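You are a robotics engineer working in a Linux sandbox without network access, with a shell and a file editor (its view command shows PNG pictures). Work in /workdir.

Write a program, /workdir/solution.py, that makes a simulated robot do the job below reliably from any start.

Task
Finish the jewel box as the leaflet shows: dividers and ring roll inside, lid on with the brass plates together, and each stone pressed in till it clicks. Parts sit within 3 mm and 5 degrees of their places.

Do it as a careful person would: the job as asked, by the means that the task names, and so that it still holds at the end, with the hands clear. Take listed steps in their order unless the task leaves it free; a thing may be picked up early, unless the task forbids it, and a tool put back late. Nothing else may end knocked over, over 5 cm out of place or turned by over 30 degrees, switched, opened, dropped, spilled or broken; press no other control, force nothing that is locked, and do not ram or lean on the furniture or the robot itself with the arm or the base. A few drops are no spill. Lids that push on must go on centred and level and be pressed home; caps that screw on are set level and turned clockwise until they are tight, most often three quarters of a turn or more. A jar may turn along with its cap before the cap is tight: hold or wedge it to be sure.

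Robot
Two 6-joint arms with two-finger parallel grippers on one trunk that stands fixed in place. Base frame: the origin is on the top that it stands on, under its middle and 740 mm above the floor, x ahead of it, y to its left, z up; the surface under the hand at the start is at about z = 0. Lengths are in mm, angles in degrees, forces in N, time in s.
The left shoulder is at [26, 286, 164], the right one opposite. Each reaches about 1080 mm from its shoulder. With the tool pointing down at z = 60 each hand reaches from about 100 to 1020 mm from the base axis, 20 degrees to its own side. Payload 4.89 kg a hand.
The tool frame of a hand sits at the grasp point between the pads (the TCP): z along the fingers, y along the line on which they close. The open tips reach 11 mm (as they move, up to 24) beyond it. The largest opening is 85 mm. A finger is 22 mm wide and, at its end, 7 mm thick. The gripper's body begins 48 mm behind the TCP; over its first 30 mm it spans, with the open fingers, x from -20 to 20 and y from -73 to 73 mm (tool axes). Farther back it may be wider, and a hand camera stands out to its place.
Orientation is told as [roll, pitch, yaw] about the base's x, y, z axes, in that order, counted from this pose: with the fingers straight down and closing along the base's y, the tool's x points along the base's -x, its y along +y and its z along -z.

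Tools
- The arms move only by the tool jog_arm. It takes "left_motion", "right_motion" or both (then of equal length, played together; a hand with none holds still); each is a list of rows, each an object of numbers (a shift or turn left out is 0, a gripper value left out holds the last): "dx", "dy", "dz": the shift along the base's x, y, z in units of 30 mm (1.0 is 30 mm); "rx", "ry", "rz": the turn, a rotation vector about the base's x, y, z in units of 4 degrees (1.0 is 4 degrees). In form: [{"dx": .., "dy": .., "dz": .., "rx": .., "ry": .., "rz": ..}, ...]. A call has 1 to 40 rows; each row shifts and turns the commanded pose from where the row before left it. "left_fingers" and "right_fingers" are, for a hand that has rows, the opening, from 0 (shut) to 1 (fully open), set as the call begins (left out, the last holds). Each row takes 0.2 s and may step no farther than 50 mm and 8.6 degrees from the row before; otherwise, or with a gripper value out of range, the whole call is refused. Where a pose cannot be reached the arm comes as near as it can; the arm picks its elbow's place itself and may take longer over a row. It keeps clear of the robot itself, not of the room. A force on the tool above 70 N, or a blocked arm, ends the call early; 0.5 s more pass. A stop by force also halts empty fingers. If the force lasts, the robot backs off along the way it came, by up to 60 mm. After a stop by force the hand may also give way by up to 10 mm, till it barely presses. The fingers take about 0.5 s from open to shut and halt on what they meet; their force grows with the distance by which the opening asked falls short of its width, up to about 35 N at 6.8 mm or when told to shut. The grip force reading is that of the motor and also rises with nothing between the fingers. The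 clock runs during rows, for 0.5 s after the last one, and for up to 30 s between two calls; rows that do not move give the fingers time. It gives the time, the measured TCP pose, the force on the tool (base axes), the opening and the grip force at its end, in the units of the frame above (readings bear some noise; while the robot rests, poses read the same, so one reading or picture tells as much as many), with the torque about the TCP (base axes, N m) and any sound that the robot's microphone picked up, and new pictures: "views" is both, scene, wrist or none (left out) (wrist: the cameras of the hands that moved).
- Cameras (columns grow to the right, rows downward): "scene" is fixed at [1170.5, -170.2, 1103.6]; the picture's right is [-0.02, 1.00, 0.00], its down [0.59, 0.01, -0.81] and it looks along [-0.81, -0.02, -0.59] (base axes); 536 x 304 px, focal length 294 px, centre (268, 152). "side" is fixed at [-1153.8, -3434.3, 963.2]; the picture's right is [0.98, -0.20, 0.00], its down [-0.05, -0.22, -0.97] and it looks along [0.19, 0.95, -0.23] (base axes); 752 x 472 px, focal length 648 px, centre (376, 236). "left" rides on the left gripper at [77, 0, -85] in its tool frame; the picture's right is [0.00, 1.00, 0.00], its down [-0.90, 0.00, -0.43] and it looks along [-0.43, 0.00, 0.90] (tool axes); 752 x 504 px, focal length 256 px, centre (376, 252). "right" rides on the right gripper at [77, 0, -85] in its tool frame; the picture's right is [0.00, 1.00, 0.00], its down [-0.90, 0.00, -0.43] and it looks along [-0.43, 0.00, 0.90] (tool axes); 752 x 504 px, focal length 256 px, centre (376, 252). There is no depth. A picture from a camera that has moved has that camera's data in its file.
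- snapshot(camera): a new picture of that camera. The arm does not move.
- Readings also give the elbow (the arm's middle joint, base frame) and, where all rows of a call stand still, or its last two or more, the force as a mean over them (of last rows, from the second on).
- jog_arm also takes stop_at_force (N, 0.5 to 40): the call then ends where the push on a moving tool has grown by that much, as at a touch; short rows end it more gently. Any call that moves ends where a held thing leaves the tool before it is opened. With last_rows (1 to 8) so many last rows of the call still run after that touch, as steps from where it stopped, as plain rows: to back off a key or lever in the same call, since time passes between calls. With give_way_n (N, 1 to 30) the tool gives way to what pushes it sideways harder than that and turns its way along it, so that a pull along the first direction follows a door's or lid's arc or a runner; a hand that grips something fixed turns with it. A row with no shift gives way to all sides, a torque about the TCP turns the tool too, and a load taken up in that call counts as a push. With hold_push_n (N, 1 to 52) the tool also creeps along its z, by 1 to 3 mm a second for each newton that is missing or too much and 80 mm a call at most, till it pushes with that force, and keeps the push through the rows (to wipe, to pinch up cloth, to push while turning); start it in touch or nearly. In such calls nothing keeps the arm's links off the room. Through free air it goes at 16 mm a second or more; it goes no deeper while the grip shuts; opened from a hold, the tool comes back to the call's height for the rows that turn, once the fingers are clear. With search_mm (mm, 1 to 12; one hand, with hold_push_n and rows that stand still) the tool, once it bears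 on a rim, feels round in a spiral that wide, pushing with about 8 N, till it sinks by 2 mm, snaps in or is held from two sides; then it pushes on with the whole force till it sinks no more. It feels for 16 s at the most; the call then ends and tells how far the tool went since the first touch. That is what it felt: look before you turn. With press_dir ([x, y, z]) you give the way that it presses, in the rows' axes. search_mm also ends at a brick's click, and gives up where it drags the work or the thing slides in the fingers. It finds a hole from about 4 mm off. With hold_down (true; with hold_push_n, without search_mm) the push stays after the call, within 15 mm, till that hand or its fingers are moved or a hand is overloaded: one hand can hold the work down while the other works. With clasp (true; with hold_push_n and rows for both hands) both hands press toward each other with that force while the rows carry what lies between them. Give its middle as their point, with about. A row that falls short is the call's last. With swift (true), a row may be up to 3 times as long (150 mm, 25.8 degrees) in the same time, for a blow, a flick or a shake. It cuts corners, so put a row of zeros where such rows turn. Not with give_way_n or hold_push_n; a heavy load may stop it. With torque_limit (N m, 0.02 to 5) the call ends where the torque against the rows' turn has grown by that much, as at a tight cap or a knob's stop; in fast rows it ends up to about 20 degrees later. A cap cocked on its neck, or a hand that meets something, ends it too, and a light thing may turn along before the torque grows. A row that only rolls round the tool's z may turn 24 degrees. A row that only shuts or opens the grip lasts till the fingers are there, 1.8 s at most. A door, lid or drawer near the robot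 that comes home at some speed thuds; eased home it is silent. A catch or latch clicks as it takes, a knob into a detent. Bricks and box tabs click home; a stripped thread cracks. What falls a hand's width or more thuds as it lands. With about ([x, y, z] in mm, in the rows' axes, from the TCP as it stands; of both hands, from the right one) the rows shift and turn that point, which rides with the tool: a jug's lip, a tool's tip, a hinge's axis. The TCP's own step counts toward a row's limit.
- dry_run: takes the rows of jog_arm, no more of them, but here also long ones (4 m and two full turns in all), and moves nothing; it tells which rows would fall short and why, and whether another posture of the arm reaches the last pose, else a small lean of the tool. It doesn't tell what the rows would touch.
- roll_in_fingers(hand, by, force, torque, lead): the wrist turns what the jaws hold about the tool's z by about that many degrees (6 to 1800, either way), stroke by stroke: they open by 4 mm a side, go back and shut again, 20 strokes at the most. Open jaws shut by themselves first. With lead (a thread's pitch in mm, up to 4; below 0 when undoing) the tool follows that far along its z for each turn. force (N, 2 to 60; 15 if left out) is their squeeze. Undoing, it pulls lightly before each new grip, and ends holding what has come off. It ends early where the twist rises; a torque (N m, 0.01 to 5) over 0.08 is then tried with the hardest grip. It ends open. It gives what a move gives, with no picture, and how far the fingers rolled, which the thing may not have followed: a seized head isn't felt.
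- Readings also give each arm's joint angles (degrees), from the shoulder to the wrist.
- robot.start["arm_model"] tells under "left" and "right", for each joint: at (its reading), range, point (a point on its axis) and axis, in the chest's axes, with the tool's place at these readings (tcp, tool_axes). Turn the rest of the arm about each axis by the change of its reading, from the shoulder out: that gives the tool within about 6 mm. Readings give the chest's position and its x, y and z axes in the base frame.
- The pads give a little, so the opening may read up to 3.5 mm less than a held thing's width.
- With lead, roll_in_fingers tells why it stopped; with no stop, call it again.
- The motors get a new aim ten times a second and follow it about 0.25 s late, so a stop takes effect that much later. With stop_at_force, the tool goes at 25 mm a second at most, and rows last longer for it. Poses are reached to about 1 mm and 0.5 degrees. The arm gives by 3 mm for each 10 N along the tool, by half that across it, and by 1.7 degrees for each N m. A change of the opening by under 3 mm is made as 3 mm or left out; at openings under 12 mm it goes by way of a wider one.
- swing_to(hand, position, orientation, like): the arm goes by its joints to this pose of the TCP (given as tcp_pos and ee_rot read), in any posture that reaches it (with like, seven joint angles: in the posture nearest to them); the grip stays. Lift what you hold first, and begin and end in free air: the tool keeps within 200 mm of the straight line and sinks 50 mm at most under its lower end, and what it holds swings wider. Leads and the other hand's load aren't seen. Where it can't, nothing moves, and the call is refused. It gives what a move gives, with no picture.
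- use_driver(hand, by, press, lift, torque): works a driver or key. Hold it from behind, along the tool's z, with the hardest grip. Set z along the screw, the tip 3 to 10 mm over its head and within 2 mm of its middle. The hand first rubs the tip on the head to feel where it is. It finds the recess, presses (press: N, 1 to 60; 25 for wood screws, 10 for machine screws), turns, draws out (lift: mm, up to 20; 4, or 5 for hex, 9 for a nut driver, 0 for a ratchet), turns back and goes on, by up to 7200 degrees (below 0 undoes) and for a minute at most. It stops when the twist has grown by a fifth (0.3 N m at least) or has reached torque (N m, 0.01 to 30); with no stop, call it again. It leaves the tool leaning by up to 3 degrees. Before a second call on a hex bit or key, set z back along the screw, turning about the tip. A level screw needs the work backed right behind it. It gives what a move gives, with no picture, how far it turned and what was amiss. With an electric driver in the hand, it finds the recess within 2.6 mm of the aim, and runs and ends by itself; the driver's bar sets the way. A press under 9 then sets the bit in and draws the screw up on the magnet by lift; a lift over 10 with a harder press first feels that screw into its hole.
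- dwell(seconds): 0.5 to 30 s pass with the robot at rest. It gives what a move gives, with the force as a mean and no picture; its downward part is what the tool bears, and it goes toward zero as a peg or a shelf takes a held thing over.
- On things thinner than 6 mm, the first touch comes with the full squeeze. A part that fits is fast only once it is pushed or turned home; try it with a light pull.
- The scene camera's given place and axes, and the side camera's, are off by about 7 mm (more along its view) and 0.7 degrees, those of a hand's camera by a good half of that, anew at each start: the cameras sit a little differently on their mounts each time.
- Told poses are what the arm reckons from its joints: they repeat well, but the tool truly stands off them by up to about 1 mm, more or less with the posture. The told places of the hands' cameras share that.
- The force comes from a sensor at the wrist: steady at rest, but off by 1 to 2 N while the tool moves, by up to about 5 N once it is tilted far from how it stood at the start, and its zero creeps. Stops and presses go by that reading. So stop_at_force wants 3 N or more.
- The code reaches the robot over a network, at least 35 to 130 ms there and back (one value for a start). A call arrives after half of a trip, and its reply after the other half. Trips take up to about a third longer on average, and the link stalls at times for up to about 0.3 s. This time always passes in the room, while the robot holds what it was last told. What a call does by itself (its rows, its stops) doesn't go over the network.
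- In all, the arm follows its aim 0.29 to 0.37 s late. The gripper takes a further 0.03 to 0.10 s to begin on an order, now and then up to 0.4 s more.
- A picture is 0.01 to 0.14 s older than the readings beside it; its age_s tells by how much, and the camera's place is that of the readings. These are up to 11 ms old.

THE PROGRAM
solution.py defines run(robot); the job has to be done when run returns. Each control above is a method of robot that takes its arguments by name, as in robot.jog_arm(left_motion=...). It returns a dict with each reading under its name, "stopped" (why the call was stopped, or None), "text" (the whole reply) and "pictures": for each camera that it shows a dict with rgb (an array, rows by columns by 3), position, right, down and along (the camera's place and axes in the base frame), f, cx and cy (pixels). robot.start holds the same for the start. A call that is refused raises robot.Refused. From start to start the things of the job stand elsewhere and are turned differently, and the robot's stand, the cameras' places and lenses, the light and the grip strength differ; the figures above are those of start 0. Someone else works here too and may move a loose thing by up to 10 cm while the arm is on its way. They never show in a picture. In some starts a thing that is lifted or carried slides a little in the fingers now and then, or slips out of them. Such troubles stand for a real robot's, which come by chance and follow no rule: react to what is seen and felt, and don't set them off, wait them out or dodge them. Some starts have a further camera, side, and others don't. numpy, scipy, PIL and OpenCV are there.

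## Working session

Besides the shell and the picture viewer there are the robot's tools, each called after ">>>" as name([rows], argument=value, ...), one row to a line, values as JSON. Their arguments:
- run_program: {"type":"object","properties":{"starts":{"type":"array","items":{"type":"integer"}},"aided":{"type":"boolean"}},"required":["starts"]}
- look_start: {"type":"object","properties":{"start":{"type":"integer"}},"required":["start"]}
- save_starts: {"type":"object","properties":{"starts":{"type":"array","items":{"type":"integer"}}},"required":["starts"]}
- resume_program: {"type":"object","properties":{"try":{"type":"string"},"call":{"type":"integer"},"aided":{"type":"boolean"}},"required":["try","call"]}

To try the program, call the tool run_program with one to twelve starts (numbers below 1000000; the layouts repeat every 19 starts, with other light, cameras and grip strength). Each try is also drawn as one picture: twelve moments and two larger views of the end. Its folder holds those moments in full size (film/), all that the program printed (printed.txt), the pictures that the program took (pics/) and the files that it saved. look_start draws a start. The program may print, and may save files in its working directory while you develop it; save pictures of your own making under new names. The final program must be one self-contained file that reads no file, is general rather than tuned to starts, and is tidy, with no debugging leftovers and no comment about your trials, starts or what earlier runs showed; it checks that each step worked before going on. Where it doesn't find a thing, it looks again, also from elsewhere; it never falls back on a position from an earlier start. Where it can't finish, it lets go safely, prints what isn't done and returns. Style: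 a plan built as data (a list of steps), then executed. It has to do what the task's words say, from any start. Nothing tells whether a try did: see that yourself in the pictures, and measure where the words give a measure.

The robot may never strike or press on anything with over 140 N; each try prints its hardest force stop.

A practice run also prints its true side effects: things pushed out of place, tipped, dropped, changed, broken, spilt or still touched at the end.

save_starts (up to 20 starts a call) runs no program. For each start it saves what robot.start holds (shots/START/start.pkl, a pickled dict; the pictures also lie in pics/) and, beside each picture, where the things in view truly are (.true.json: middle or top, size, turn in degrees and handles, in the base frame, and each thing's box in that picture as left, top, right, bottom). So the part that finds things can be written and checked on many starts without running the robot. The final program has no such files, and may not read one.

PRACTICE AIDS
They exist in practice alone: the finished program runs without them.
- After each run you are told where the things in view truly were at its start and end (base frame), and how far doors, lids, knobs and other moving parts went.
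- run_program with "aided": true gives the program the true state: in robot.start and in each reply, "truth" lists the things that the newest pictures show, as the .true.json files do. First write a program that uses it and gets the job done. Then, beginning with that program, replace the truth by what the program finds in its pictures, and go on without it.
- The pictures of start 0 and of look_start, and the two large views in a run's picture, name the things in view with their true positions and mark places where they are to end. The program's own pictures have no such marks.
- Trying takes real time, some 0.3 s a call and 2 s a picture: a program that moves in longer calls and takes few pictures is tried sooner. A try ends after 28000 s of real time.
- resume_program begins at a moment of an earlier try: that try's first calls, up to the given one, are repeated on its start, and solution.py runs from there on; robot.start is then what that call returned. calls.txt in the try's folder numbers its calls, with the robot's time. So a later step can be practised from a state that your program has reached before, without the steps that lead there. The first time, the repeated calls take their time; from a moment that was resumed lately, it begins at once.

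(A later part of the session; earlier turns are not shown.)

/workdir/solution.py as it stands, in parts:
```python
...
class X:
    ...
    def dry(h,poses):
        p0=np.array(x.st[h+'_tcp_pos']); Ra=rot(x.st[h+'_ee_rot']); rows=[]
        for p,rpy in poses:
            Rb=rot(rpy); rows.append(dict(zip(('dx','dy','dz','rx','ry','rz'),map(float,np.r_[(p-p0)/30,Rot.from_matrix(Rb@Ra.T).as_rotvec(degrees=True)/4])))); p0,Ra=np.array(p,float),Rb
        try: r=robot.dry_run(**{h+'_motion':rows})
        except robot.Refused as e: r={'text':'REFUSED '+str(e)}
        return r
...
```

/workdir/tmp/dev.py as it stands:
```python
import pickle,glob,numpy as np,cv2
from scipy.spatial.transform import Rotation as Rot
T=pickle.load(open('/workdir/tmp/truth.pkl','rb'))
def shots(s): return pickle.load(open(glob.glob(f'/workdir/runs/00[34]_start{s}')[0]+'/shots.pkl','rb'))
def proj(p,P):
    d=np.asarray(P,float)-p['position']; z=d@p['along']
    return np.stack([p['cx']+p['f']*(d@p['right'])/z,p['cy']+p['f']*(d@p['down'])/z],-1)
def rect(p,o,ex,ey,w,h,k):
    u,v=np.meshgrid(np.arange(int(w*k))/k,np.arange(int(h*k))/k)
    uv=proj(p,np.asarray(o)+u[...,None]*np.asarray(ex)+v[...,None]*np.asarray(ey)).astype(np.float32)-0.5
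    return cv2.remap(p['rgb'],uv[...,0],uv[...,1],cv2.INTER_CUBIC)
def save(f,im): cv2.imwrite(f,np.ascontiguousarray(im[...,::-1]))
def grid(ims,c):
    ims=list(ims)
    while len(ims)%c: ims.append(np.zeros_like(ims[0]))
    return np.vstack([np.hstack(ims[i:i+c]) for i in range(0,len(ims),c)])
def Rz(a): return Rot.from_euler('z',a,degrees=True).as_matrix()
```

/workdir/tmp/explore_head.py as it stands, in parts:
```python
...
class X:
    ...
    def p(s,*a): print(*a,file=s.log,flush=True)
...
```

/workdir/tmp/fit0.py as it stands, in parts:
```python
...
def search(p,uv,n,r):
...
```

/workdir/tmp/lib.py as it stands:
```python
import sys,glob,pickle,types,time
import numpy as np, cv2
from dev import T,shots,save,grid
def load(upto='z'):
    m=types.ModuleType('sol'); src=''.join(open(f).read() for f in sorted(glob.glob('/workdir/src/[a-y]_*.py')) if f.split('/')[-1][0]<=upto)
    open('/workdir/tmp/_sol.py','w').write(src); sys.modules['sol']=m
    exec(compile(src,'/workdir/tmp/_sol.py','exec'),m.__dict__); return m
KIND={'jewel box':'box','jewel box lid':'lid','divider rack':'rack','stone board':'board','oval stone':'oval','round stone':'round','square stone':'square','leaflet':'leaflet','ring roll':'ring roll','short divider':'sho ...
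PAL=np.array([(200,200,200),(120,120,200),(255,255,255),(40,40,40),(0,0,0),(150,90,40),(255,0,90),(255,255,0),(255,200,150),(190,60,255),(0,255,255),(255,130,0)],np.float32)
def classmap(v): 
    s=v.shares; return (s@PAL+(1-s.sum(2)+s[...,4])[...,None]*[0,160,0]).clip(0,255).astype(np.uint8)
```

View /workdir/tmp/a.png

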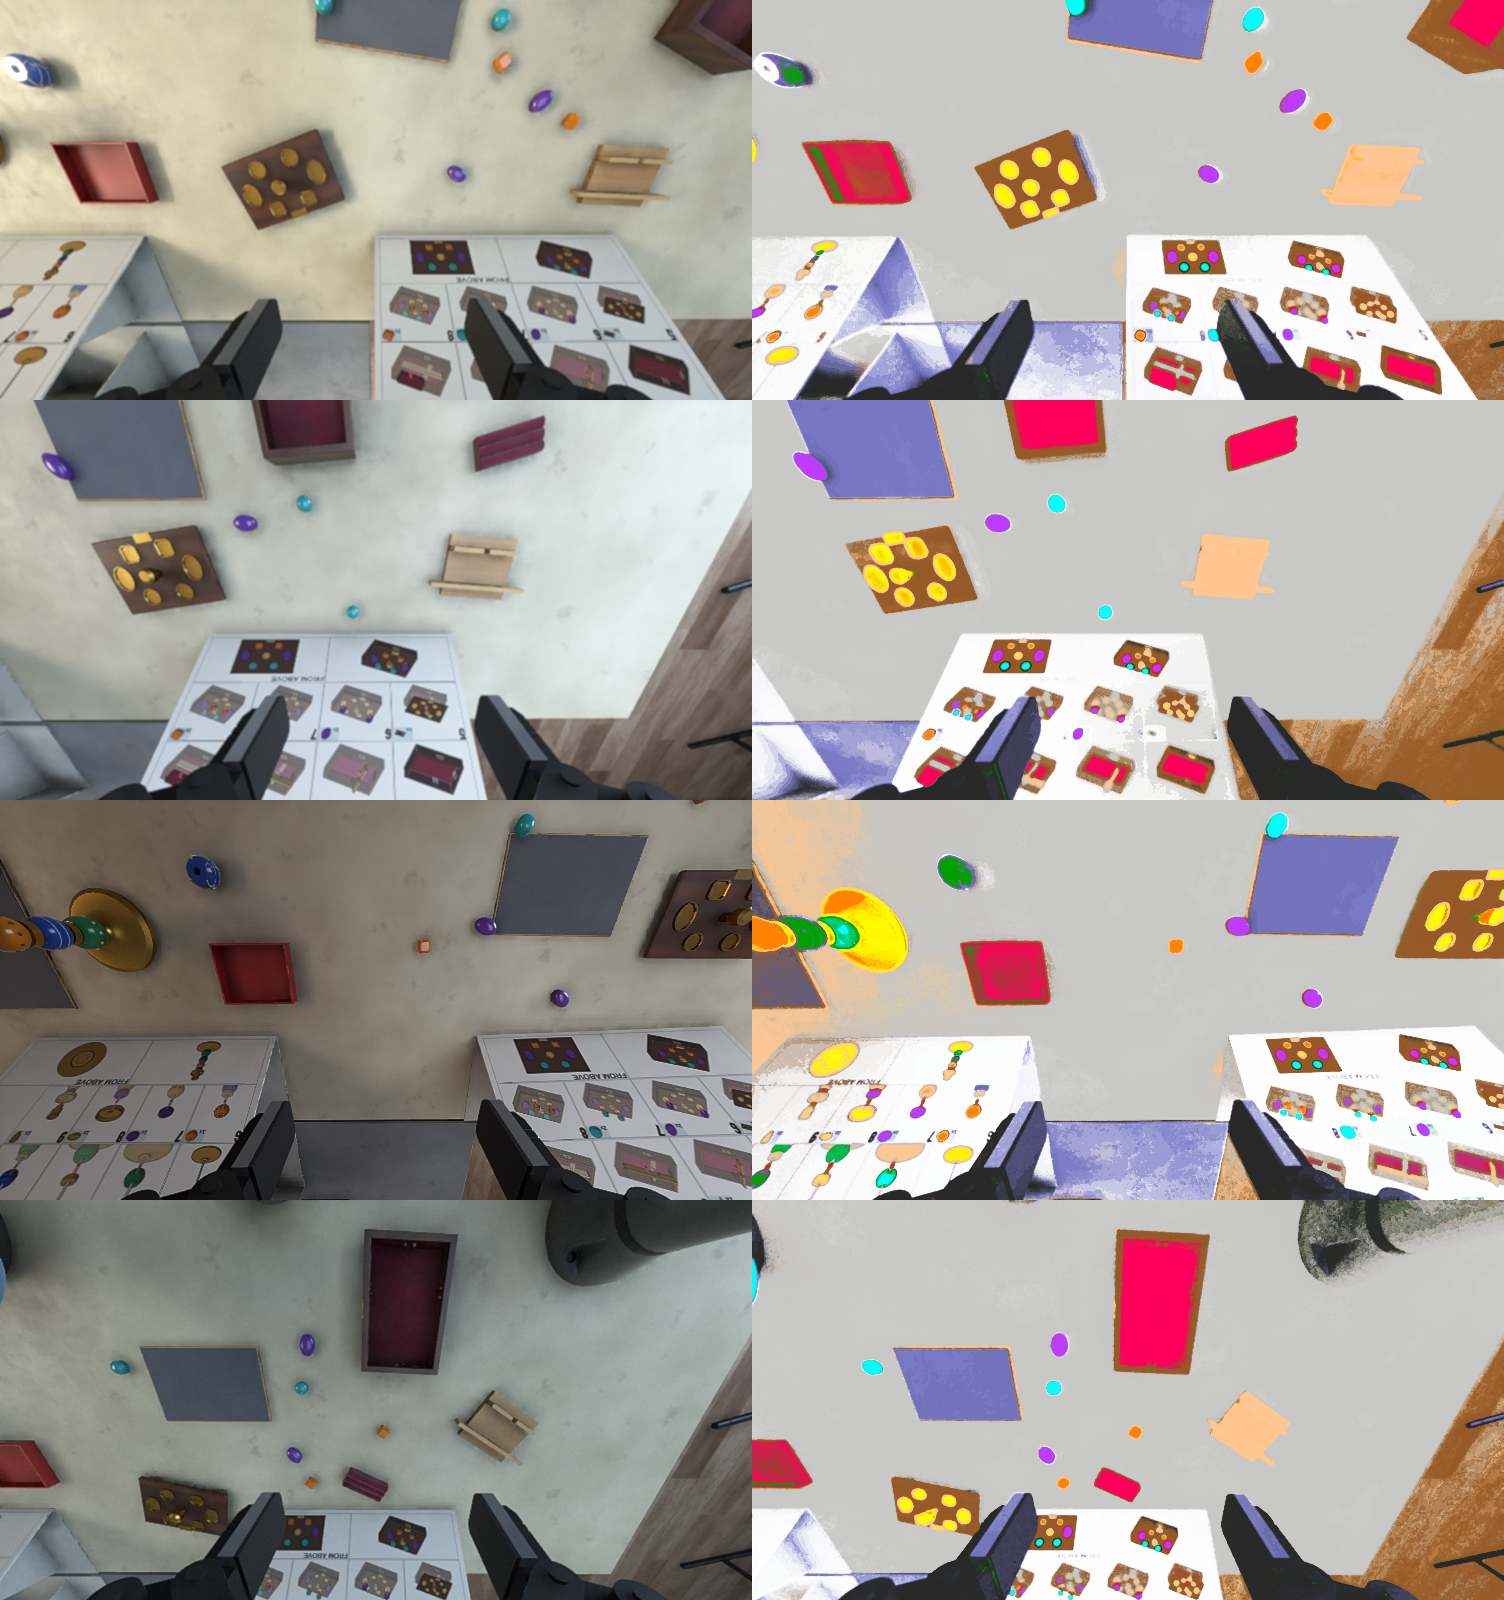

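```bash
cd /workdir/tmp; cat > v1.py <<'E'
from lib import *
for s in range(19):
    P=[t for t in T[s] if t['name'] in KIND and t['name'] not in('leaflet','stone board') and t['centre'][1]>-520]
    O=[t for t in T[s] if t['name'] not in KIND or t['centre'][1]<-520]
    o=[]
    for t in O:
        if t['foot_top_z'][0]>5: continue
        d=min(np.hypot(*(np.array(p['centre'][:2])-t['centre'][:2])) for p in P)
        o.append(f"{t['name'][:9]}{int(t['centre'][0]),int(t['centre'][1])}{int(d)}")
    print(s,min(p['centre'][1] for p in P),' '.join(o))
d,st=pickle.load(open('../runs/007_start13/dry.pkl','rb'))
print(len(d)); print(d[0][:3],d[0][3]['text'] if isinstance(d[0][3],dict) else d[0][3]); print(st['arm_model'])
import collections
print({(x[1],x[2]) for x in d})
E
python v1.py
```

```text
0 -338.0 scrap tra(415, -590)257 cracked b(285, -630)301
1 -450.0 scrap tra(415, -690)265
2 -411.0 scrap tra(415, -640)242 cracked b(285, -680)273
3 -436.0 scrap tra(415, -690)288
4 -169.0 scrap tra(415, -540)400 cracked b(285, -580)444
5 -269.0 scrap tra(415, -540)305 cracked b(285, -580)313
6 -251.0 scrap tra(415, -540)362 cracked b(285, -580)340
7 -357.0 scrap tra(415, -640)312 cracked b(285, -680)323
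8 -299.0 scrap tra(415, -590)381 cracked b(285, -630)350
9 -250.0 scrap tra(415, -590)340 cracked b(285, -630)406
10 -382.0 scrap tra(415, -640)260 cracked b(285, -680)311
11 -236.0 scrap tra(365, -490)275 leaflet(567, -690)523 cracked b(235, -530)324
12 -320.0 scrap tra(415, -590)270
13 -304.0 scrap tra(315, -540)301 leaflet(517, -740)584
14 -351.0 scrap tra(415, -590)340
15 -318.0 scrap tra(415, -590)279 cracked b(285, -630)318
16 -353.0 scrap tra(365, -640)321 cracked b(235, -680)329
17 -350.0 scrap tra(415, -590)274
18 -461.0 scrap tra(415, -690)257
900
(array([239.8712723 , 300.65394759,  28.        ]), np.int64(0), np.float64(-159.57340295611883)) left hand would fall short: row 4 (row 4: the arm would meet the robot's body; short by 33.0 mm and 0.0 degrees; no clear posture reaches the last pose from here; it does with the tool turned by [14.0, 5.0, 0.0] degrees about the base axes)
{'left': {'at': [-7.91, 2.19, 0.0, 101.46, 103.65, 90.0, -7.91], 'range': [[-170.0, 170.0], [-95.0, 112.0], [0.0, 0.0], [2.0, 164.0], [-66.0, 273.0], [-170.0, 170.0], [-175.0, 175.0]], 'point': [[60.0, 420.0, 0.0], [79.0, 283.3, 0.0], [79.0, 283.3, 0.0], [77.0, 415.3, 424.7], [454.3, 467.7, 332.3], [471.8, 341.9, 332.3], [570.9, 355.7, 232.3]], 'axis': [[0.0, 0.0, -1.0], [-0.1376, 0.9905, 0.0], [0.0, 0.0, 0.0], [-0.1376, 0.9905, 0.0], [0.1376, -0.9905, 0.0], [0.9905, 0.1376, 0.0002], [-0.0002, 0.0, 1.0]], 'slides': [False, False, False, False, False, False, False], 'tcp': [570.9, 355.7, 90.2], 'tool_axes': [[-1.0, 0.0001, -0.0002], [0.0001, 1.0, 0.0], [0.0002, 0.0, -1.0]]}, 'right': {'at': [13.68, 4.19, 0.0, 89.89, 94.13, 89.95, 13.7], 'range': [[-170.0, 170.0], [-95.0, 112.0], [0.0, 0.0], [2.0, 164.0], [-66.0, 273.0], [-170.0, 170.0], [-175.0, 175.0]], 'point': [[60.0, -420.0, 0.0], [27.4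, -285.9, 0.0], [27.4, -285.9, 0.0], [88.5, -405.9, 423.9], [468.4, -313.4, 396.0], [438.4, -190.0, 396.0], [535.6, -166.3, 296.1]], 'axis': [[0.0, 0.0, 1.0], [-0.2364, 0.9716, 0.0], [0.0, 0.0, 0.0], [-0.2364, 0.9716, 0.0], [0.2364, -0.9716, 0.0], [-0.9716, -0.2364, -0.0009], [0.0007, 0.0011, -1.0]], 'slides': [False, False, False, False, False, False, False], 'tcp': [535.7, -166.1, 154.1], 'tool_axes': [[-1.0, 0.0004, -0.0007], [0.0004, 1.0, 0.0011], [0.0007, 0.0011, -1.0]]}}
{(np.int64(-20), np.float64(-50.742654719285994)), (np.int64(20), np.float64(-55.453081860216855)), (np.int64(20), np.float64(-63.654231262170015)), (np.int64(0), np.float64(-21.770761390559286)), (np.int64(20), np.float64(89.56998812479407)), (np.int64(20), np.float64(-27.2829211738971)), (np.int64(0), np.float64(-169.1285470720035)), (np.int64(0), np.float64(-132.38501929603046)), (np.int64(0), np.float64(-166.14416797501462)), (np.int64(-20), np.float64(15.76062179528732)), (np.int64(0), np.float64(-77.20439619161002)), (np.int64(-20), np.float64(-114.19542132078706)), (np.int64(-20), np.float64(23.4606406790027)), (np.int64(20), np.float64(-53.66300807947427)), (np.int64(-20), np.float64(-91.47120968164245)), (np.int64(0), np.float64(-57.67519410728149)), (np.int64(-20), np.float64(70.98903414386052)), (np.int64(20), np.float64(-240.7760693875007)), (np.int64(0), np.float64(-65.87059520388448)), (np.int64(0), np.float64(92.97193998727973)), (np.int64(0), np.float64(-174.43924521400982)), (np.int64(0), np.float64(34.761976035706)), (np.int64(0), np.float64(52.11783140640448)), (np.int64(0), np.float64(-9.046744751805036)), (np.int64(0), np.float64(52.022564556066484)), (np.int64(0), np.float64(56.882534971602745)), (np.int64(0), np.float64(50.539096278223)), (np.int64(-20), np.float64(41.011096568440735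)), (np.int64(0), np.float64(-189.39606371643305)), (np.int64(0), np.float64(-32.35412267528367)), (np.int64(0), np.float64(-50.71754263957999)), (np.int64(0), np.float64(-164.59351198444773)), (np.int64(0), np.float64(81.83799555238048)), (np.int64(20), np.float64(-102.19496221643831)), (np.int64(-20), np.float64(30.61200734484045)), (np.int64(0), np.float64(74.28520200507623)), (np.int64(0), np.float64(-172.55784821708124)), (np.int64(0), np.float64(-0.9576683995983188)), (np.int64(20), np.float64(-170.01548423660375)), (np.int64(20), np.float64(3.8579804889586313)), (np.int64(0), np.float64(-26.777110289604)), (np.int64(0), np.float64(82.08909337570972)), (np.int64(0), np.float64(-154.7520176546957)), (np.int64(0), np.float64(73.33927601462216)), (np.int64(0), np.float64(70.95103847569473)), (np.int64(0), np.float64(2.538408963796172)), (np.int64(0), np.float64(-18.039902708812193)), (np.int64(0), np.float64(-136.42749264356775)), (np.int64(0), np.float64(44.72495212168424)), (np.int64(0), np.float64(-185.27146055699694)), (np.int64(0), np.float64(-17.873189139038047)), (np.int64(20), np.float64(-191.06681281577465)), (np.int64(0), np.float64(-54.11972697884162)), (np.int64(20), np.float64(-116.35009567858945)), (np.int64(20), np.float64(-246.07768811848763)), (np.int64(-20), np.float64(-117.68806873093837)), (np.int64(20), np.float64(-50.64587943513658)), (np.int64(-20), np.float64(-26.870914546266434)), (np.int64(-20), np.float64(-25.27210953436081)), (np.int64(0), np.float64(-197.8146537869527)), (np.int64(20), np.float64(80.93802001371904)), (np.int64(0), np.float64(-221.99597033748032)), (np.int64(0), np.float64(93.85832017743081)), (np.int64(0), np.float64(-42.34155038487752)), (np.int64(0), np.float64(-49.8007085272983)), (np.int64(-20), np.float64(-61.104840555608504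)), (np.int64(0), np.float64(-158.0071922822192)), (np.int64(0), np.float64(-35.064206436132125)), (np.int64(0), np.float64(3.2880602429933603)), (np.int64(-20), np.float64(112.91931539839739)), (np.int64(0), np.float64(-186.70409465005667)), (np.int64(0), np.float64(22.270146589936147)), (np.int64(0), np.float64(-4.814888633237956)), (np.int64(0), np.float64(63.51543300921942)), (np.int64(20), np.float64(-0.7615952240362276)), (np.int64(-20), np.float64(33.664308926537174)), (np.int64(0), np.float64(-3.1367346876389774)), (np.int64(20), np.float64(-133.11834736993578)), (np.int64(0), np.float64(-90.60237138225342)), (np.int64(0), np.float64(17.02487072653626)), (np.int64(20), np.float64(-60.18745549856452)), (np.int64(0), np.float64(-219.19436568218504)), (np.int64(0), np.float64(29.10118634302006)), (np.int64(0), np.float64(65.06801815591385)), (np.int64(-20), np.float64(-99.43030273678815)), (np.int64(0), np.float64(-176.58678798448497)), (np.int64(-20), np.float64(-225.23261751673084)), (np.int64(0), np.float64(-172.18464846657525)), (np.int64(0), np.float64(-164.30086584495342)), (np.int64(0), np.float64(35.70652271572082)), (np.int64(20), np.float64(-5.377925392168699)), (np.int64(0), np.float64(3.3690301923565755)), (np.int64(0), np.float64(-19.28187102712884)), (np.int64(20), np.float64(-238.42314888397493)), (np.int64(0), np.float64(-235.92790580421533)), (np.int64(0), np.float64(-85.6996576372771)), (np.int64(0), np.float64(-86.68747037100796)), (np.int64(-20), np.float64(-64.5125494314832)), (np.int64(0), np.float64(-12.603877472247376)), (np.int64(-20), np.float64(85.79317461371494)), (np.int64(-20), np.float64(-156.52086765453544)), (np.int64(20), np.float64(-215.6203615069209)), (np.int64(0), np.float64(-151.8738060758043)), (np.int64(20), np.float64(21.426203243274884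)), (np.int64(0), np.float64(76.23374206864905)), (np.int64(0), np.float64(143.3993072391462)), (np.int64(0), np.float64(63.71975800280127)), (np.int64(0), np.float64(-209.44784159478326)), (np.int64(0), np.float64(-108.57096312246051)), (np.int64(0), np.float64(-82.53090732772658)), (np.int64(-20), np.float64(-132.43280065809017)), (np.int64(20), np.float64(-113.42457499550389)), (np.int64(-20), np.float64(-154.49289681125907)), (np.int64(0), np.float64(17.92956726433502)), (np.int64(20), np.float64(-63.60956935192395)), (np.int64(-20), np.float64(-98.28685234851626)), (np.int64(-20), np.float64(-92.09131122117807)), (np.int64(0), np.float64(-9.276101405589596)), (np.int64(-20), np.float64(-102.7118217074179)), (np.int64(0), np.float64(-153.7966158099594)), (np.int64(0), np.float64(6.982232046432536)), (np.int64(20), np.float64(-109.35766040645595)), (np.int64(0), np.float64(69.38002027901143)), (np.int64(0), np.float64(-117.5409990963966)), (np.int64(0), np.float64(-137.8532107071041)), (np.int64(20), np.float64(-234.4289980101226)), (np.int64(-20), np.float64(30.311124692816534)), (np.int64(0), np.float64(-126.26617569898619)), (np.int64(0), np.float64(72.46130068492982)), (np.int64(0), np.float64(-232.11793020262417)), (np.int64(20), np.float64(118.55004432973013)), (np.int64(0), np.float64(-140.80917723694267)), (np.int64(0), np.float64(-246.45905245436876)), (np.int64(20), np.float64(18.976167252903256)), (np.int64(20), np.float64(-34.50734960204467)), (np.int64(-20), np.float64(-111.1935386796811)), (np.int64(0), np.float64(-153.45389133244868)), (np.int64(20), np.float64(-76.44897208749263)), (np.int64(0), np.float64(-164.44825582533662)), (np.int64(-20), np.float64(-56.84857180088659)), (np.int64(0), np.float64(68.45681904020938)), (np.int64(0), np.float64(72.52676921562659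)), (np.int64(0), np.float64(-209.2611830736356)), (np.int64(0), np.float64(39.654056129345875)), (np.int64(0), np.float64(-74.77315190588318)), (np.int64(0), np.float64(-111.7543944834691)), (np.int64(0), np.float64(-104.081622133001)), (np.int64(0), np.float64(7.369278043166801)), (np.int64(-20), np.float64(-49.315407388642086)), (np.int64(0), np.float64(23.75316822146776)), (np.int64(0), np.float64(35.43510425805843)), (np.int64(0), np.float64(-235.9602127848305)), (np.int64(0), np.float64(-221.43755432217745)), (np.int64(20), np.float64(-134.0774090694605)), (np.int64(0), np.float64(-76.27123647318335)), (np.int64(0), np.float64(-198.05297989358172)), (np.int64(0), np.float64(-137.38603089085822)), (np.int64(0), np.float64(195.47954526677634)), (np.int64(20), np.float64(-90.59835514444443)), (np.int64(0), np.float64(-20.613416513040946)), (np.int64(-20), np.float64(-117.6374188279102)), (np.int64(0), np.float64(-206.8414347676011)), (np.int64(0), np.float64(19.47928647279734)), (np.int64(0), np.float64(69.4748061128192)), (np.int64(-20), np.float64(-190.59198867383995)), (np.int64(0), np.float64(56.63891389537524)), (np.int64(0), np.float64(-182.6151785178802)), (np.int64(0), np.float64(43.74281857244337)), (np.int64(-20), np.float64(121.80148064172788)), (np.int64(-20), np.float64(11.701840154076208)), (np.int64(0), np.float64(-43.90681387273378)), (np.int64(-20), np.float64(-195.35934559214337)), (np.int64(0), np.float64(-218.93837509361265)), (np.int64(0), np.float64(10.452368264945889)), (np.int64(-20), np.float64(-80.59839705274615)), (np.int64(-20), np.float64(-79.73237576379401)), (np.int64(-20), np.float64(-69.85273123847671)), (np.int64(0), np.float64(-202.10540893728083)), (np.int64(0), np.float64(-3.9168527541693625)), (np.int64(0), np.float64(-173.00202697511395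)), (np.int64(0), np.float64(-138.50757320355964)), (np.int64(-20), np.float64(-140.50858119094033)), (np.int64(-20), np.float64(-3.925905884272126)), (np.int64(0), np.float64(38.61664356712171)), (np.int64(-20), np.float64(-35.740508409510156)), (np.int64(0), np.float64(-54.64386337432525)), (np.int64(0), np.float64(-85.86352563230948)), (np.int64(0), np.float64(-58.19392396637558)), (np.int64(0), np.float64(-38.78763184300097)), (np.int64(20), np.float64(-100.36546824938654)), (np.int64(20), np.float64(-31.307595576198672)), (np.int64(-20), np.float64(-49.22056483615234)), (np.int64(-20), np.float64(102.77051747150004)), (np.int64(-20), np.float64(-75.39342208053118)), (np.int64(-20), np.float64(-64.71194277397531)), (np.int64(0), np.float64(32.52866049330407)), (np.int64(0), np.float64(88.96279400523532)), (np.int64(0), np.float64(21.908965433819688)), (np.int64(20), np.float64(-14.982935400690494)), (np.int64(20), np.float64(-236.90544638145607)), (np.int64(-20), np.float64(14.181750034750706)), (np.int64(0), np.float64(-80.9277158707735)), (np.int64(0), np.float64(-63.53034050115483)), (np.int64(0), np.float64(-145.37154162924728)), (np.int64(-20), np.float64(162.05722906132726)), (np.int64(0), np.float64(-194.32292297647655)), (np.int64(20), np.float64(-76.58194915947661)), (np.int64(-20), np.float64(-63.99472616331978)), (np.int64(20), np.float64(90.21506691179408)), (np.int64(0), np.float64(-206.25291194428655)), (np.int64(-20), np.float64(34.42052400761322)), (np.int64(0), np.float64(-35.912767617554394)), (np.int64(0), np.float64(-208.993309343317)), (np.int64(20), np.float64(-101.06387445234415)), (np.int64(0), np.float64(-231.95053551439764)), (np.int64(-20), np.float64(-157.7055226648883)), (np.int64(0), np.float64(-140.8618349762358)), (np.int64(0), np.float64(-47.48236648603668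)), (np.int64(0), np.float64(-132.4650732460264)), (np.int64(-20), np.float64(-11.802507854847235)), (np.int64(0), np.float64(56.34594205958015)), (np.int64(0), np.float64(-181.63752214580006)), (np.int64(0), np.float64(163.65215606141808)), (np.int64(20), np.float64(-39.882821789758204)), (np.int64(20), np.float64(-173.58576219442247)), (np.int64(-20), np.float64(-231.93359584935934)), (np.int64(20), np.float64(61.53667571332533)), (np.int64(-20), np.float64(4.447099426136305)), (np.int64(-20), np.float64(39.82317782715275)), (np.int64(0), np.float64(-222.6416912274601)), (np.int64(0), np.float64(-159.58366056428738)), (np.int64(0), np.float64(-43.72158983522198)), (np.int64(20), np.float64(45.4648105096957)), (np.int64(0), np.float64(76.86594234491261)), (np.int64(-20), np.float64(-27.59674162479537)), (np.int64(0), np.float64(-145.30492467940343)), (np.int64(20), np.float64(2.363291513702052)), (np.int64(0), np.float64(-121.84127108991433)), (np.int64(0), np.float64(-69.6400011801708)), (np.int64(20), np.float64(-156.47610268904583)), (np.int64(0), np.float64(194.86108182628004)), (np.int64(0), np.float64(68.99652475196609)), (np.int64(-20), np.float64(143.10024852007857)), (np.int64(0), np.float64(69.37143245039204)), (np.int64(20), np.float64(67.73134831685658)), (np.int64(20), np.float64(-65.3957065432174)), (np.int64(-20), np.float64(5.175677950599578)), (np.int64(0), np.float64(-165.0943479618854)), (np.int64(0), np.float64(-237.98347110380314)), (np.int64(0), np.float64(-158.50376161060245)), (np.int64(0), np.float64(-95.40030739068642)), (np.int64(0), np.float64(-3.635868966221693)), (np.int64(20), np.float64(79.27411682779393)), (np.int64(0), np.float64(-231.52087896999282)), (np.int64(-20), np.float64(1.7105494204665703)), (np.int64(0), np.float64(-232.30640502358744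)), (np.int64(20), np.float64(-104.81438357468389)), (np.int64(-20), np.float64(2.1077863855266017)), (n< truncated 15567 characters >oat64(-151.37726214361768)), (np.int64(20), np.float64(56.06623593901509)), (np.int64(-20), np.float64(-104.96035030524638)), (np.int64(0), np.float64(-55.845688326297825)), (np.int64(0), np.float64(184.91376317527087)), (np.int64(0), np.float64(-224.38373336840556)), (np.int64(-20), np.float64(-72.69368000810658)), (np.int64(0), np.float64(14.03866614583221)), (np.int64(0), np.float64(17.92093401535851)), (np.int64(0), np.float64(-92.1276950135019)), (np.int64(20), np.float64(21.345673415917254)), (np.int64(-20), np.float64(-22.099426930124977)), (np.int64(20), np.float64(-121.63789862896864)), (np.int64(0), np.float64(-13.089469880632336)), (np.int64(0), np.float64(95.47181410272253)), (np.int64(-20), np.float64(72.52622687431398)), (np.int64(0), np.float64(-24.388069749212477)), (np.int64(20), np.float64(-36.96609745317971)), (np.int64(0), np.float64(-38.42853221539036)), (np.int64(-20), np.float64(-117.04835999293329)), (np.int64(20), np.float64(-134.34239662699795)), (np.int64(-20), np.float64(-59.84846137222486)), (np.int64(0), np.float64(-203.32254018853672)), (np.int64(0), np.float64(89.34927420547224)), (np.int64(0), np.float64(-164.7626019479737)), (np.int64(0), np.float64(40.05938826051509)), (np.int64(0), np.float64(-55.405998723831715)), (np.int64(0), np.float64(96.41430471267034)), (np.int64(20), np.float64(-7.625635957775135)), (np.int64(-20), np.float64(56.2450395880276)), (np.int64(-20), np.float64(-198.8624990184592)), (np.int64(0), np.float64(-60.766199920870974)), (np.int64(0), np.float64(-56.96625189920971)), (np.int64(0), np.float64(47.77404635487646)), (np.int64(-20), np.float64(11.8273928523625)), (np.int64(20), np.float64(76.90183600895162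)), (np.int64(0), np.float64(-94.40341146429796)), (np.int64(0), np.float64(-132.77262159260187)), (np.int64(0), np.float64(116.20715585751094)), (np.int64(0), np.float64(-157.45866144513687)), (np.int64(-20), np.float64(-156.6378684294541)), (np.int64(-20), np.float64(-213.71770049663368)), (np.int64(0), np.float64(100.40714602372387)), (np.int64(-20), np.float64(21.06842444268105)), (np.int64(-20), np.float64(-210.4399944873316)), (np.int64(0), np.float64(74.98477095890215)), (np.int64(0), np.float64(-92.35717815949214)), (np.int64(20), np.float64(-73.15169093325704)), (np.int64(-20), np.float64(-24.760043857383295)), (np.int64(-20), np.float64(-54.902940164509204)), (np.int64(0), np.float64(18.889043411671558)), (np.int64(20), np.float64(-26.11201345350311)), (np.int64(-20), np.float64(50.89071150255279)), (np.int64(-20), np.float64(-67.65866344061564)), (np.int64(0), np.float64(145.40708616041346)), (np.int64(0), np.float64(36.836662554139664)), (np.int64(20), np.float64(-219.47261632000578)), (np.int64(0), np.float64(-198.7238817895601)), (np.int64(0), np.float64(-170.76493949162972)), (np.int64(0), np.float64(116.83040095211057)), (np.int64(0), np.float64(-105.19961059327852)), (np.int64(0), np.float64(69.00582573027914)), (np.int64(0), np.float64(-123.47873826256675)), (np.int64(0), np.float64(-21.691303171286172)), (np.int64(0), np.float64(-142.62688871492665)), (np.int64(0), np.float64(-36.65156895730993)), (np.int64(0), np.float64(115.28754631711061)), (np.int64(0), np.float64(-124.09240227717589)), (np.int64(0), np.float64(11.7300289686698)), (np.int64(0), np.float64(-176.87271306101422)), (np.int64(-20), np.float64(-213.475195383634)), (np.int64(0), np.float64(-69.0326986563986)), (np.int64(20), np.float64(-46.37676395388365)), (np.int64(0), np.float64(-175.09686644128607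)), (np.int64(0), np.float64(127.93174835547282)), (np.int64(0), np.float64(132.33514339463542)), (np.int64(0), np.float64(-84.09018134391445)), (np.int64(0), np.float64(56.01679536570161)), (np.int64(20), np.float64(-63.18507081642137)), (np.int64(0), np.float64(-188.0959772585673)), (np.int64(20), np.float64(-172.19378489740168)), (np.int64(0), np.float64(15.477846612276437)), (np.int64(-20), np.float64(-191.59114051708968)), (np.int64(0), np.float64(91.0747638989571)), (np.int64(0), np.float64(-168.00584644292442)), (np.int64(0), np.float64(59.54302478248674)), (np.int64(20), np.float64(33.55977338184797)), (np.int64(20), np.float64(35.961796795001895)), (np.int64(20), np.float64(-160.22547226057463)), (np.int64(0), np.float64(-112.44339692467625)), (np.int64(0), np.float64(71.73945207584552)), (np.int64(0), np.float64(-88.3663086225874)), (np.int64(0), np.float64(-28.261016237820414)), (np.int64(0), np.float64(10.16298527381285)), (np.int64(0), np.float64(-92.87209891081217)), (np.int64(0), np.float64(70.96968890602871)), (np.int64(0), np.float64(-26.453296452852882)), (np.int64(20), np.float64(-188.71669053770916)), (np.int64(0), np.float64(9.242465726118219)), (np.int64(-20), np.float64(-2.609187643981926)), (np.int64(0), np.float64(61.56389414572472)), (np.int64(-20), np.float64(133.1848188343635)), (np.int64(-20), np.float64(-189.99793598904643)), (np.int64(20), np.float64(-117.38649760229487)), (np.int64(0), np.float64(153.27511386155538)), (np.int64(20), np.float64(69.48457213473333)), (np.int64(0), np.float64(88.12359322955615)), (np.int64(0), np.float64(-25.336091833346593)), (np.int64(0), np.float64(-64.47144745084552)), (np.int64(0), np.float64(-96.52645805177005)), (np.int64(-20), np.float64(-235.94392186362398)), (np.int64(20), np.float64(-101.2516587425881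)), (np.int64(0), np.float64(-114.19481982022677)), (np.int64(0), np.float64(88.5320155135278)), (np.int64(20), np.float64(-199.18641313828596)), (np.int64(20), np.float64(-217.29215672243396)), (np.int64(-20), np.float64(-124.60862392228258)), (np.int64(0), np.float64(88.42550196230269)), (np.int64(0), np.float64(-223.2061148419583)), (np.int64(0), np.float64(-62.95231658050247)), (np.int64(0), np.float64(-117.04983421646413)), (np.int64(0), np.float64(-140.15015797753748)), (np.int64(0), np.float64(-30.12518064067943)), (np.int64(20), np.float64(-163.05812052967912)), (np.int64(0), np.float64(73.37446132755021)), (np.int64(20), np.float64(-60.37083742688712)), (np.int64(-20), np.float64(65.62449561693691)), (np.int64(0), np.float64(59.536646514849544)), (np.int64(-20), np.float64(-94.08542625121656)), (np.int64(0), np.float64(44.57765507284359)), (np.int64(0), np.float64(-80.62206497179824)), (np.int64(-20), np.float64(45.82706808747891)), (np.int64(0), np.float64(-192.53091515793352)), (np.int64(0), np.float64(21.536088494589407)), (np.int64(20), np.float64(-84.34461427813295)), (np.int64(0), np.float64(-167.52024913526154)), (np.int64(0), np.float64(-236.3631572947263)), (np.int64(20), np.float64(-188.54408043935337)), (np.int64(0), np.float64(-96.46819795313525)), (np.int64(0), np.float64(-210.6895685616724)), (np.int64(-20), np.float64(61.733409807113944)), (np.int64(0), np.float64(-96.88984753421369)), (np.int64(-20), np.float64(-27.3514505300612)), (np.int64(20), np.float64(-179.3715882705987)), (np.int64(0), np.float64(14.231482234948103)), (np.int64(0), np.float64(-160.67225647693687)), (np.int64(-20), np.float64(34.40217442669601)), (np.int64(20), np.float64(-85.67983490567975)), (np.int64(0), np.float64(-15.798475666540043)), (np.int64(0), np.float64(90.81835288271625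)), (np.int64(20), np.float64(62.694898119817175)), (np.int64(0), np.float64(-71.14721898934366)), (np.int64(-20), np.float64(-36.95552054192203)), (np.int64(-20), np.float64(-92.03846976290257)), (np.int64(20), np.float64(-63.7927483035171)), (np.int64(0), np.float64(108.41283975060551)), (np.int64(0), np.float64(-98.35049364980121)), (np.int64(0), np.float64(-104.77334645913037)), (np.int64(-20), np.float64(-108.35613389884502)), (np.int64(20), np.float64(-13.836583472158324)), (np.int64(0), np.float64(-71.93095305395897)), (np.int64(0), np.float64(13.408384101791867)), (np.int64(0), np.float64(3.403854494675768)), (np.int64(0), np.float64(183.24136016922967)), (np.int64(0), np.float64(-61.1253825828921)), (np.int64(0), np.float64(-88.46411924760204)), (np.int64(0), np.float64(20.394586494297535)), (np.int64(0), np.float64(20.4426326298846)), (np.int64(0), np.float64(-117.71753305156882)), (np.int64(20), np.float64(-110.45588591629493)), (np.int64(-20), np.float64(-187.7585701622868)), (np.int64(0), np.float64(-141.46672559536304)), (np.int64(-20), np.float64(66.79769330095857)), (np.int64(0), np.float64(-123.35812780944913)), (np.int64(20), np.float64(-13.60823138415632)), (np.int64(0), np.float64(-135.71083577855578)), (np.int64(0), np.float64(19.32916224759183)), (np.int64(0), np.float64(-219.20299601878787)), (np.int64(20), np.float64(100.20438032492616)), (np.int64(0), np.float64(-103.46155840174582)), (np.int64(-20), np.float64(-213.5106574660074)), (np.int64(0), np.float64(-146.41229770843182)), (np.int64(20), np.float64(66.62269520550322)), (np.int64(0), np.float64(-207.83861646163137)), (np.int64(-20), np.float64(-41.566560208497506)), (np.int64(-20), np.float64(117.60399757799037)), (np.int64(-20), np.float64(-161.86215608236967)), (np.int64(20), np.float64(-5.901080642499345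)), (np.int64(20), np.float64(-127.08913198018976)), (np.int64(0), np.float64(127.47456009339503)), (np.int64(0), np.float64(-189.04296446249845)), (np.int64(0), np.float64(91.16886254895441)), (np.int64(0), np.float64(-4.55980418718778)), (np.int64(0), np.float64(-144.58971426087723)), (np.int64(0), np.float64(-4.780010969770828)), (np.int64(0), np.float64(-184.85931053711982)), (np.int64(0), np.float64(88.60556874644841)), (np.int64(0), np.float64(-230.8810476189214)), (np.int64(0), np.float64(-125.94625207970023)), (np.int64(0), np.float64(2.060251586461746)), (np.int64(-20), np.float64(-231.91708919345677)), (np.int64(0), np.float64(-146.61434152400432)), (np.int64(20), np.float64(-188.28150778081334)), (np.int64(0), np.float64(-32.541456990967546)), (np.int64(0), np.float64(-113.30497950006006)), (np.int64(20), np.float64(-11.392801648649893)), (np.int64(0), np.float64(-133.23722212263897)), (np.int64(20), np.float64(-118.78819524819791)), (np.int64(0), np.float64(54.980241031531705)), (np.int64(20), np.float64(-100.70745263931448)), (np.int64(0), np.float64(63.094604305414194)), (np.int64(20), np.float64(-161.1095104598957)), (np.int64(20), np.float64(-26.462582147091094)), (np.int64(20), np.float64(6.408279348515791)), (np.int64(0), np.float64(24.993463244979456)), (np.int64(0), np.float64(-19.860319259695544)), (np.int64(0), np.float64(48.699702851179296)), (np.int64(0), np.float64(-15.398727201049407)), (np.int64(20), np.float64(91.96345170834442)), (np.int64(-20), np.float64(-205.646392987975)), (np.int64(0), np.float64(-198.29570559310878)), (np.int64(20), np.float64(-168.66626447366545)), (np.int64(0), np.float64(-178.49263156193757)), (np.int64(-20), np.float64(-71.41841541718087)), (np.int64(0), np.float64(-73.11675280567931)), (np.int64(0), np.float64(-44.984205223611326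)), (np.int64(0), np.float64(-29.787723873165163)), (np.int64(0), np.float64(-150.86351495972536)), (np.int64(-20), np.float64(-211.43098669501495)), (np.int64(20), np.float64(-70.34661923544044)), (np.int64(0), np.float64(-154.0373176778537)), (np.int64(0), np.float64(-193.91599996336106)), (np.int64(0), np.float64(-221.09060851511492)), (np.int64(-20), np.float64(92.92950586112038)), (np.int64(0), np.float64(-158.35173616084512)), (np.int64(20), np.float64(76.7874090896602)), (np.int64(0), np.float64(-162.16121661549607)), (np.int64(20), np.float64(-85.11819089325124)), (np.int64(20), np.float64(75.32435943578368)), (np.int64(-20), np.float64(83.95194029926482)), (np.int64(0), np.float64(-164.55189604976204)), (np.int64(20), np.float64(69.70257352689553)), (np.int64(20), np.float64(-147.05372880752088)), (np.int64(20), np.float64(-115.026967438821)), (np.int64(-20), np.float64(-86.71082141300663)), (np.int64(20), np.float64(-133.12284112182434)), (np.int64(0), np.float64(-84.55858399305424)), (np.int64(0), np.float64(-187.51039900632992)), (np.int64(0), np.float64(-197.27975316955008)), (np.int64(0), np.float64(31.031001271779076)), (np.int64(0), np.float64(30.615710490884034)), (np.int64(0), np.float64(47.45095387493244)), (np.int64(0), np.float64(-147.7498080739234)), (np.int64(0), np.float64(-11.375974713316737)), (np.int64(0), np.float64(-103.80906873298882)), (np.int64(0), np.float64(65.01817238003127)), (np.int64(20), np.float64(125.87006094703771)), (np.int64(0), np.float64(-134.6217042132153)), (np.int64(0), np.float64(41.019894036458325)), (np.int64(0), np.float64(-9.01193930319883)), (np.int64(0), np.float64(-99.35735613575957)), (np.int64(0), np.float64(-130.84501068941603)), (np.int64(-20), np.float64(51.721870538946206)), (np.int64(20), np.float64(44.09062050934736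)), (np.int64(20), np.float64(24.753779549543644)), (np.int64(20), np.float64(-120.20721274250403)), (np.int64(0), np.float64(57.74094469147563)), (np.int64(0), np.float64(-74.5134554581334)), (np.int64(0), np.float64(101.2162360179504)), (np.int64(-20), np.float64(-24.3743436268269)), (np.int64(-20), np.float64(-104.73227248911455)), (np.int64(0), np.float64(16.815884475561965)), (np.int64(-20), np.float64(-192.44320221492347)), (np.int64(0), np.float64(-39.25800685993997)), (np.int64(0), np.float64(-113.30165147602952)), (np.int64(-20), np.float64(167.68273875787372)), (np.int64(-20), np.float64(-114.9979855825422)), (np.int64(0), np.float64(59.44563548456975)), (np.int64(20), np.float64(201.89317066227534)), (np.int64(0), np.float64(101.42725632592376)), (np.int64(0), np.float64(-47.23536212960086)), (np.int64(0), np.float64(-12.77531938910576)), (np.int64(20), np.float64(60.34673713237984)), (np.int64(0), np.float64(37.32876557829019)), (np.int64(0), np.float64(-64.34902029034541)), (np.int64(0), np.float64(-101.87544666999364)), (np.int64(0), np.float64(5.142410287877695)), (np.int64(0), np.float64(-111.86342941001433)), (np.int64(0), np.float64(-148.95471681274776)), (np.int64(20), np.float64(9.898944605397379)), (np.int64(0), np.float64(-14.514425378260029)), (np.int64(0), np.float64(37.912280532088374)), (np.int64(0), np.float64(-180.40176714354746)), (np.int64(20), np.float64(88.02496450534798)), (np.int64(20), np.float64(-20.377614323907878)), (np.int64(20), np.float64(-224.68070389550545)), (np.int64(20), np.float64(-110.01551931763593)), (np.int64(0), np.float64(-222.14547025329267)), (np.int64(-20), np.float64(13.058063082250504)), (np.int64(0), np.float64(72.87577640498617)), (np.int64(-20), np.float64(85.48421049763937)), (np.int64(0), np.float64(-213.78663091697274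)), (np.int64(0), np.float64(83.91440072834267)), (np.int64(20), np.float64(-132.24967312007368)), (np.int64(0), np.float64(-158.9117351123013)), (np.int64(0), np.float64(-20.5353424837053)), (np.int64(-20), np.float64(34.621611782109206)), (np.int64(0), np.float64(-127.25995392667765)), (np.int64(20), np.float64(-95.47369135136636)), (np.int64(0), np.float64(-219.90997787150064)), (np.int64(20), np.float64(-67.69266298595494)), (np.int64(0), np.float64(25.901362638848227)), (np.int64(0), np.float64(-19.480607036585596)), (np.int64(-20), np.float64(-191.0736412571405)), (np.int64(20), np.float64(-181.68387708673333))}
```

```bash
cd /workdir/tmp; cat > v1.py <<'E'
from lib import *
import re,collections
S=load('c'); globals().update({k:v for k,v in S.__dict__.items() if k[0]!='_'})
d,st=pickle.load(open('../runs/007_start13/dry.pkl','rb'))
print(st['right_tcp_pos'],st['right_joint angles'])
im=np.full((900,1500,3),255,np.uint8); C=collections.Counter()
for p,pitch,yaw,t in d:
    t=t['text'] if isinstance(t,dict) else t
    m=re.search(r'\(row \d+: ([^;]*);',t); why=m.group(1) if m else 'ok'; C[why]+=1
    rows=re.search(r'short: (rows? [\d, a-z-]*)\(',t)
    col=(0,160,0) if why=='ok' else (255,0,0) if 'body' in why else (0,0,255) if 'other' in why else (0,0,0)
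    k={-20:0,0:1,20:2}[int(pitch)]
    c=(int(k*500+120+p[0]*.9),int(480-p[1]*.9)); cv2.circle(im,c,3,col,-1)
    cv2.line(im,c,(int(c[0]-12*np.cos(np.radians(yaw))),int(c[1]+12*np.sin(np.radians(yaw)))),col)
for k in range(3):
    for b in((60,420),(0,0),(60,-420)):
        for r in(50,100,150,200,250): cv2.circle(im,(int(k*500+120+b[0]*.9),int(480-b[1]*.9)),int(r*.9),(200,200,200))
print(C); print(np.unique([x[0][2] for x in d])[:10]); save('a.png',im)
E
python v1.py
```

```text
[20.5, -820.8, 350.5] [-115.1, -15.4, 0.0, 102.7, 87.5, 90.0, -0.3]
Counter({'ok': 528, 'the arm would meet the other arm': 164, "the arm would meet the robot's body": 163, 'joint 6 at its end (1 is at the shoulder)': 28, 'joint 3 at its end (1 is at the shoulder)': 15, "the arm can't take that pose from this posture": 2})
[ 28.  28.  28.  80.  80.  80. 150. 150. 150. 300.]
```

View /workdir/tmp/a.png

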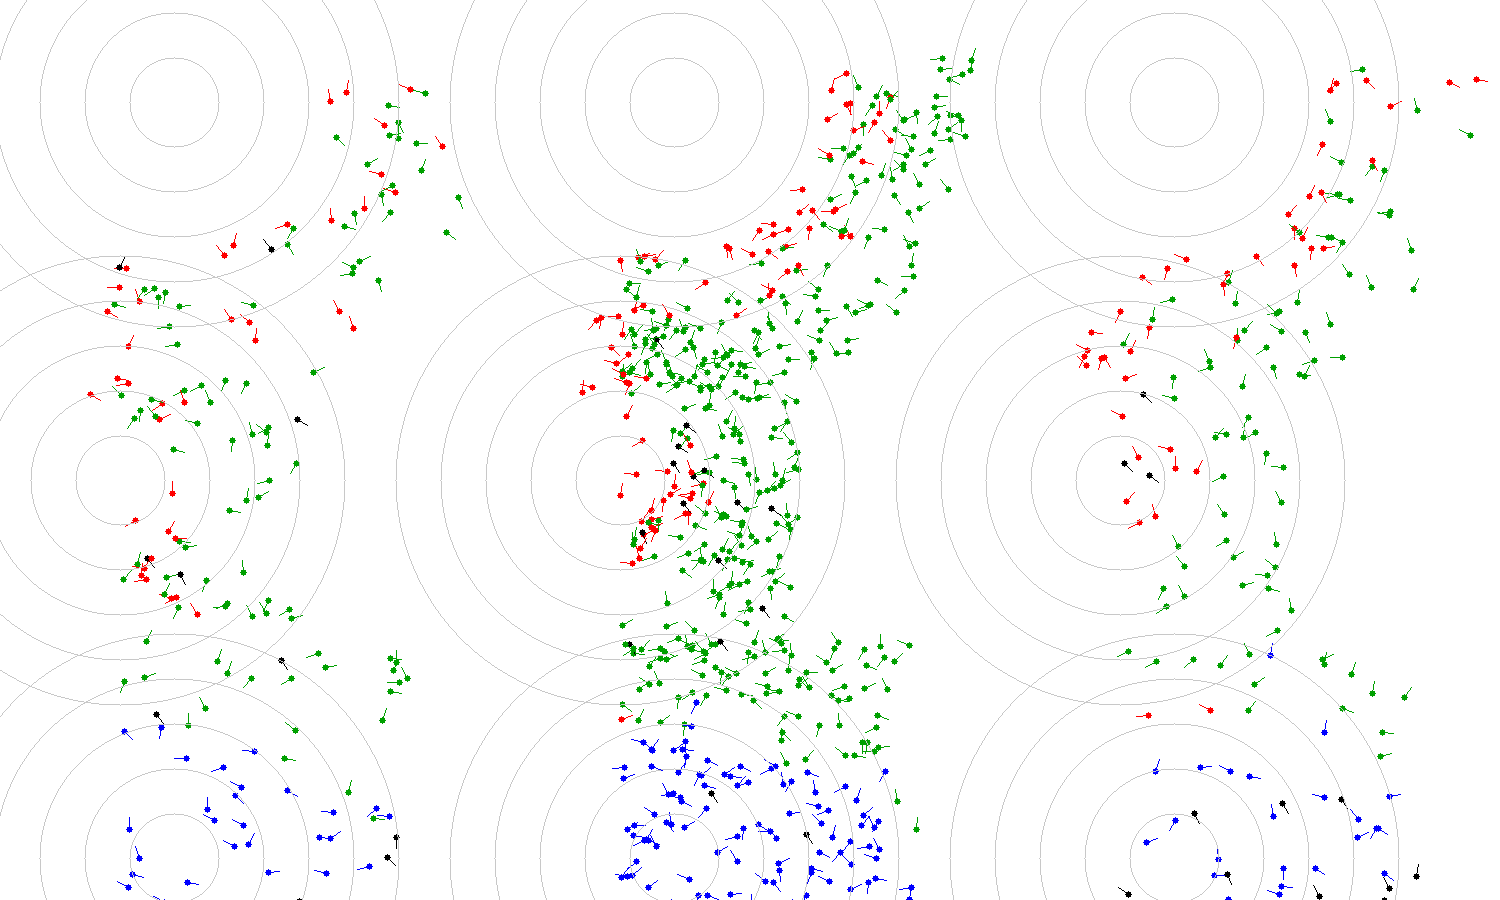

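```bash
cd /workdir/tmp; cat > v1.py <<'E'
from lib import *
ims=[]
for s in (0,3,7,11,13,18):
    st=pickle.load(open(f'../shots/{s}/start.pkl','rb'))
    print(s,list(st['pictures']),st['arm_model']['left']['point'][0],st['chest position'])
    ims.append(cv2.resize(st['pictures']['scene']['rgb'],(752,426)))
    if 'side' in st['pictures']: ims.append(st['pictures']['side']['rgb'][:426])
save('a.png',cv2.resize(grid(ims[:9],3),None,fx=.7,fy=.7,interpolation=cv2.INTER_AREA))
print({(tuple(pickle.load(open(f'../shots/{s}/start.pkl','rb'))['arm_model'][h]['point'][0])) for s in range(19) for h in('left','right')})
for s in range(19):
    for t in T[s]:
        if t['name'] in KIND and t['name']!='stone board':
            c=np.array(t['centre'][:2]); d=[np.hypot(*(c-b)) for b in((60,420),(0,0),(60,-420))]
            if d[0]<235 or d[2]<235 or d[1]<135: print(s,t['name'],c,np.round(d))
E
python v1.py
```

```text
0 ['scene', 'right', 'left', 'side'] [60.0, 420.0, 0.0] [0.1, 0.0, 164.0]
3 ['scene', 'right', 'left', 'side'] [60.0, 420.0, 0.0] [0.0, -0.0, 164.1]
7 ['scene', 'right', 'left', 'side'] [60.0, 420.0, 0.0] [-0.0, 0.1, 163.9]
11 ['scene', 'right', 'left', 'side'] [60.0, 420.0, 0.0] [-0.0, -0.2, 163.8]
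13 ['scene', 'right', 'left', 'side'] [60.0, 420.0, 0.0] [-0.1, 0.0, 164.0]
18 ['scene', 'right', 'left', 'side'] [60.0, 420.0, 0.0] [0.1, -0.1, 164.1]
{(60.0, -420.0, 0.0), (60.0, 420.0, 0.0)}
1 round stone [ 159. -262.] [689. 306. 186.]
1 square stone [ 245. -450.] [889. 512. 187.]
3 round stone [ 151. -222.] [648. 268. 218.]
3 round stone [ 279. -436.] [884. 518. 220.]
4 ring roll [171. 283.] [176. 331. 712.]
6 square stone [ 196. -251.] [685. 318. 217.]
7 oval stone [ 282. -357.] [808. 455. 231.]
8 ring roll [154. 264.] [182. 306. 690.]
8 oval stone [ 169. -299.] [727. 343. 163.]
8 round stone [112.  62.] [362. 128. 485.]
9 square stone [126.  39.] [387. 132. 464.]
10 ring roll [230. 267.] [229. 352. 708.]
10 round stone [ 237. -266.] [708. 356. 235.]
10 round stone [ 179. -349.] [778. 392. 139.]
11 oval stone [101. -33.] [455. 106. 389.]
11 oval stone [  98. -236.] [657. 256. 188.]
11 square stone [  62. -104.] [524. 121. 316.]
12 jewel box [193. 265.] [204. 328. 698.]
13 oval stone [35. 99.] [322. 105. 520.]
13 round stone [ 127. -304.] [727. 329. 134.]
13 square stone [ 44. -88.] [508.  98. 332.]
14 oval stone [ 173. -351.] [779. 391. 132.]
14 round stone [ 116. -249.] [671. 275. 180.]
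15 ring roll [222. 299.] [202. 372. 737.]
16 ring roll [ 87. 265.] [157. 279. 686.]
16 oval stone [ 192. -353.] [784. 402. 148.]
16 oval stone [ 86. -90.] [511. 124. 331.]
16 square stone [  37. -230.] [650. 233. 191.]
17 ring roll [200. 311.] [177. 370. 744.]
17 oval stone [ 281. -350.] [801. 449. 232.]
18 square stone [ 174. -317.] [746. 362. 154.]
```

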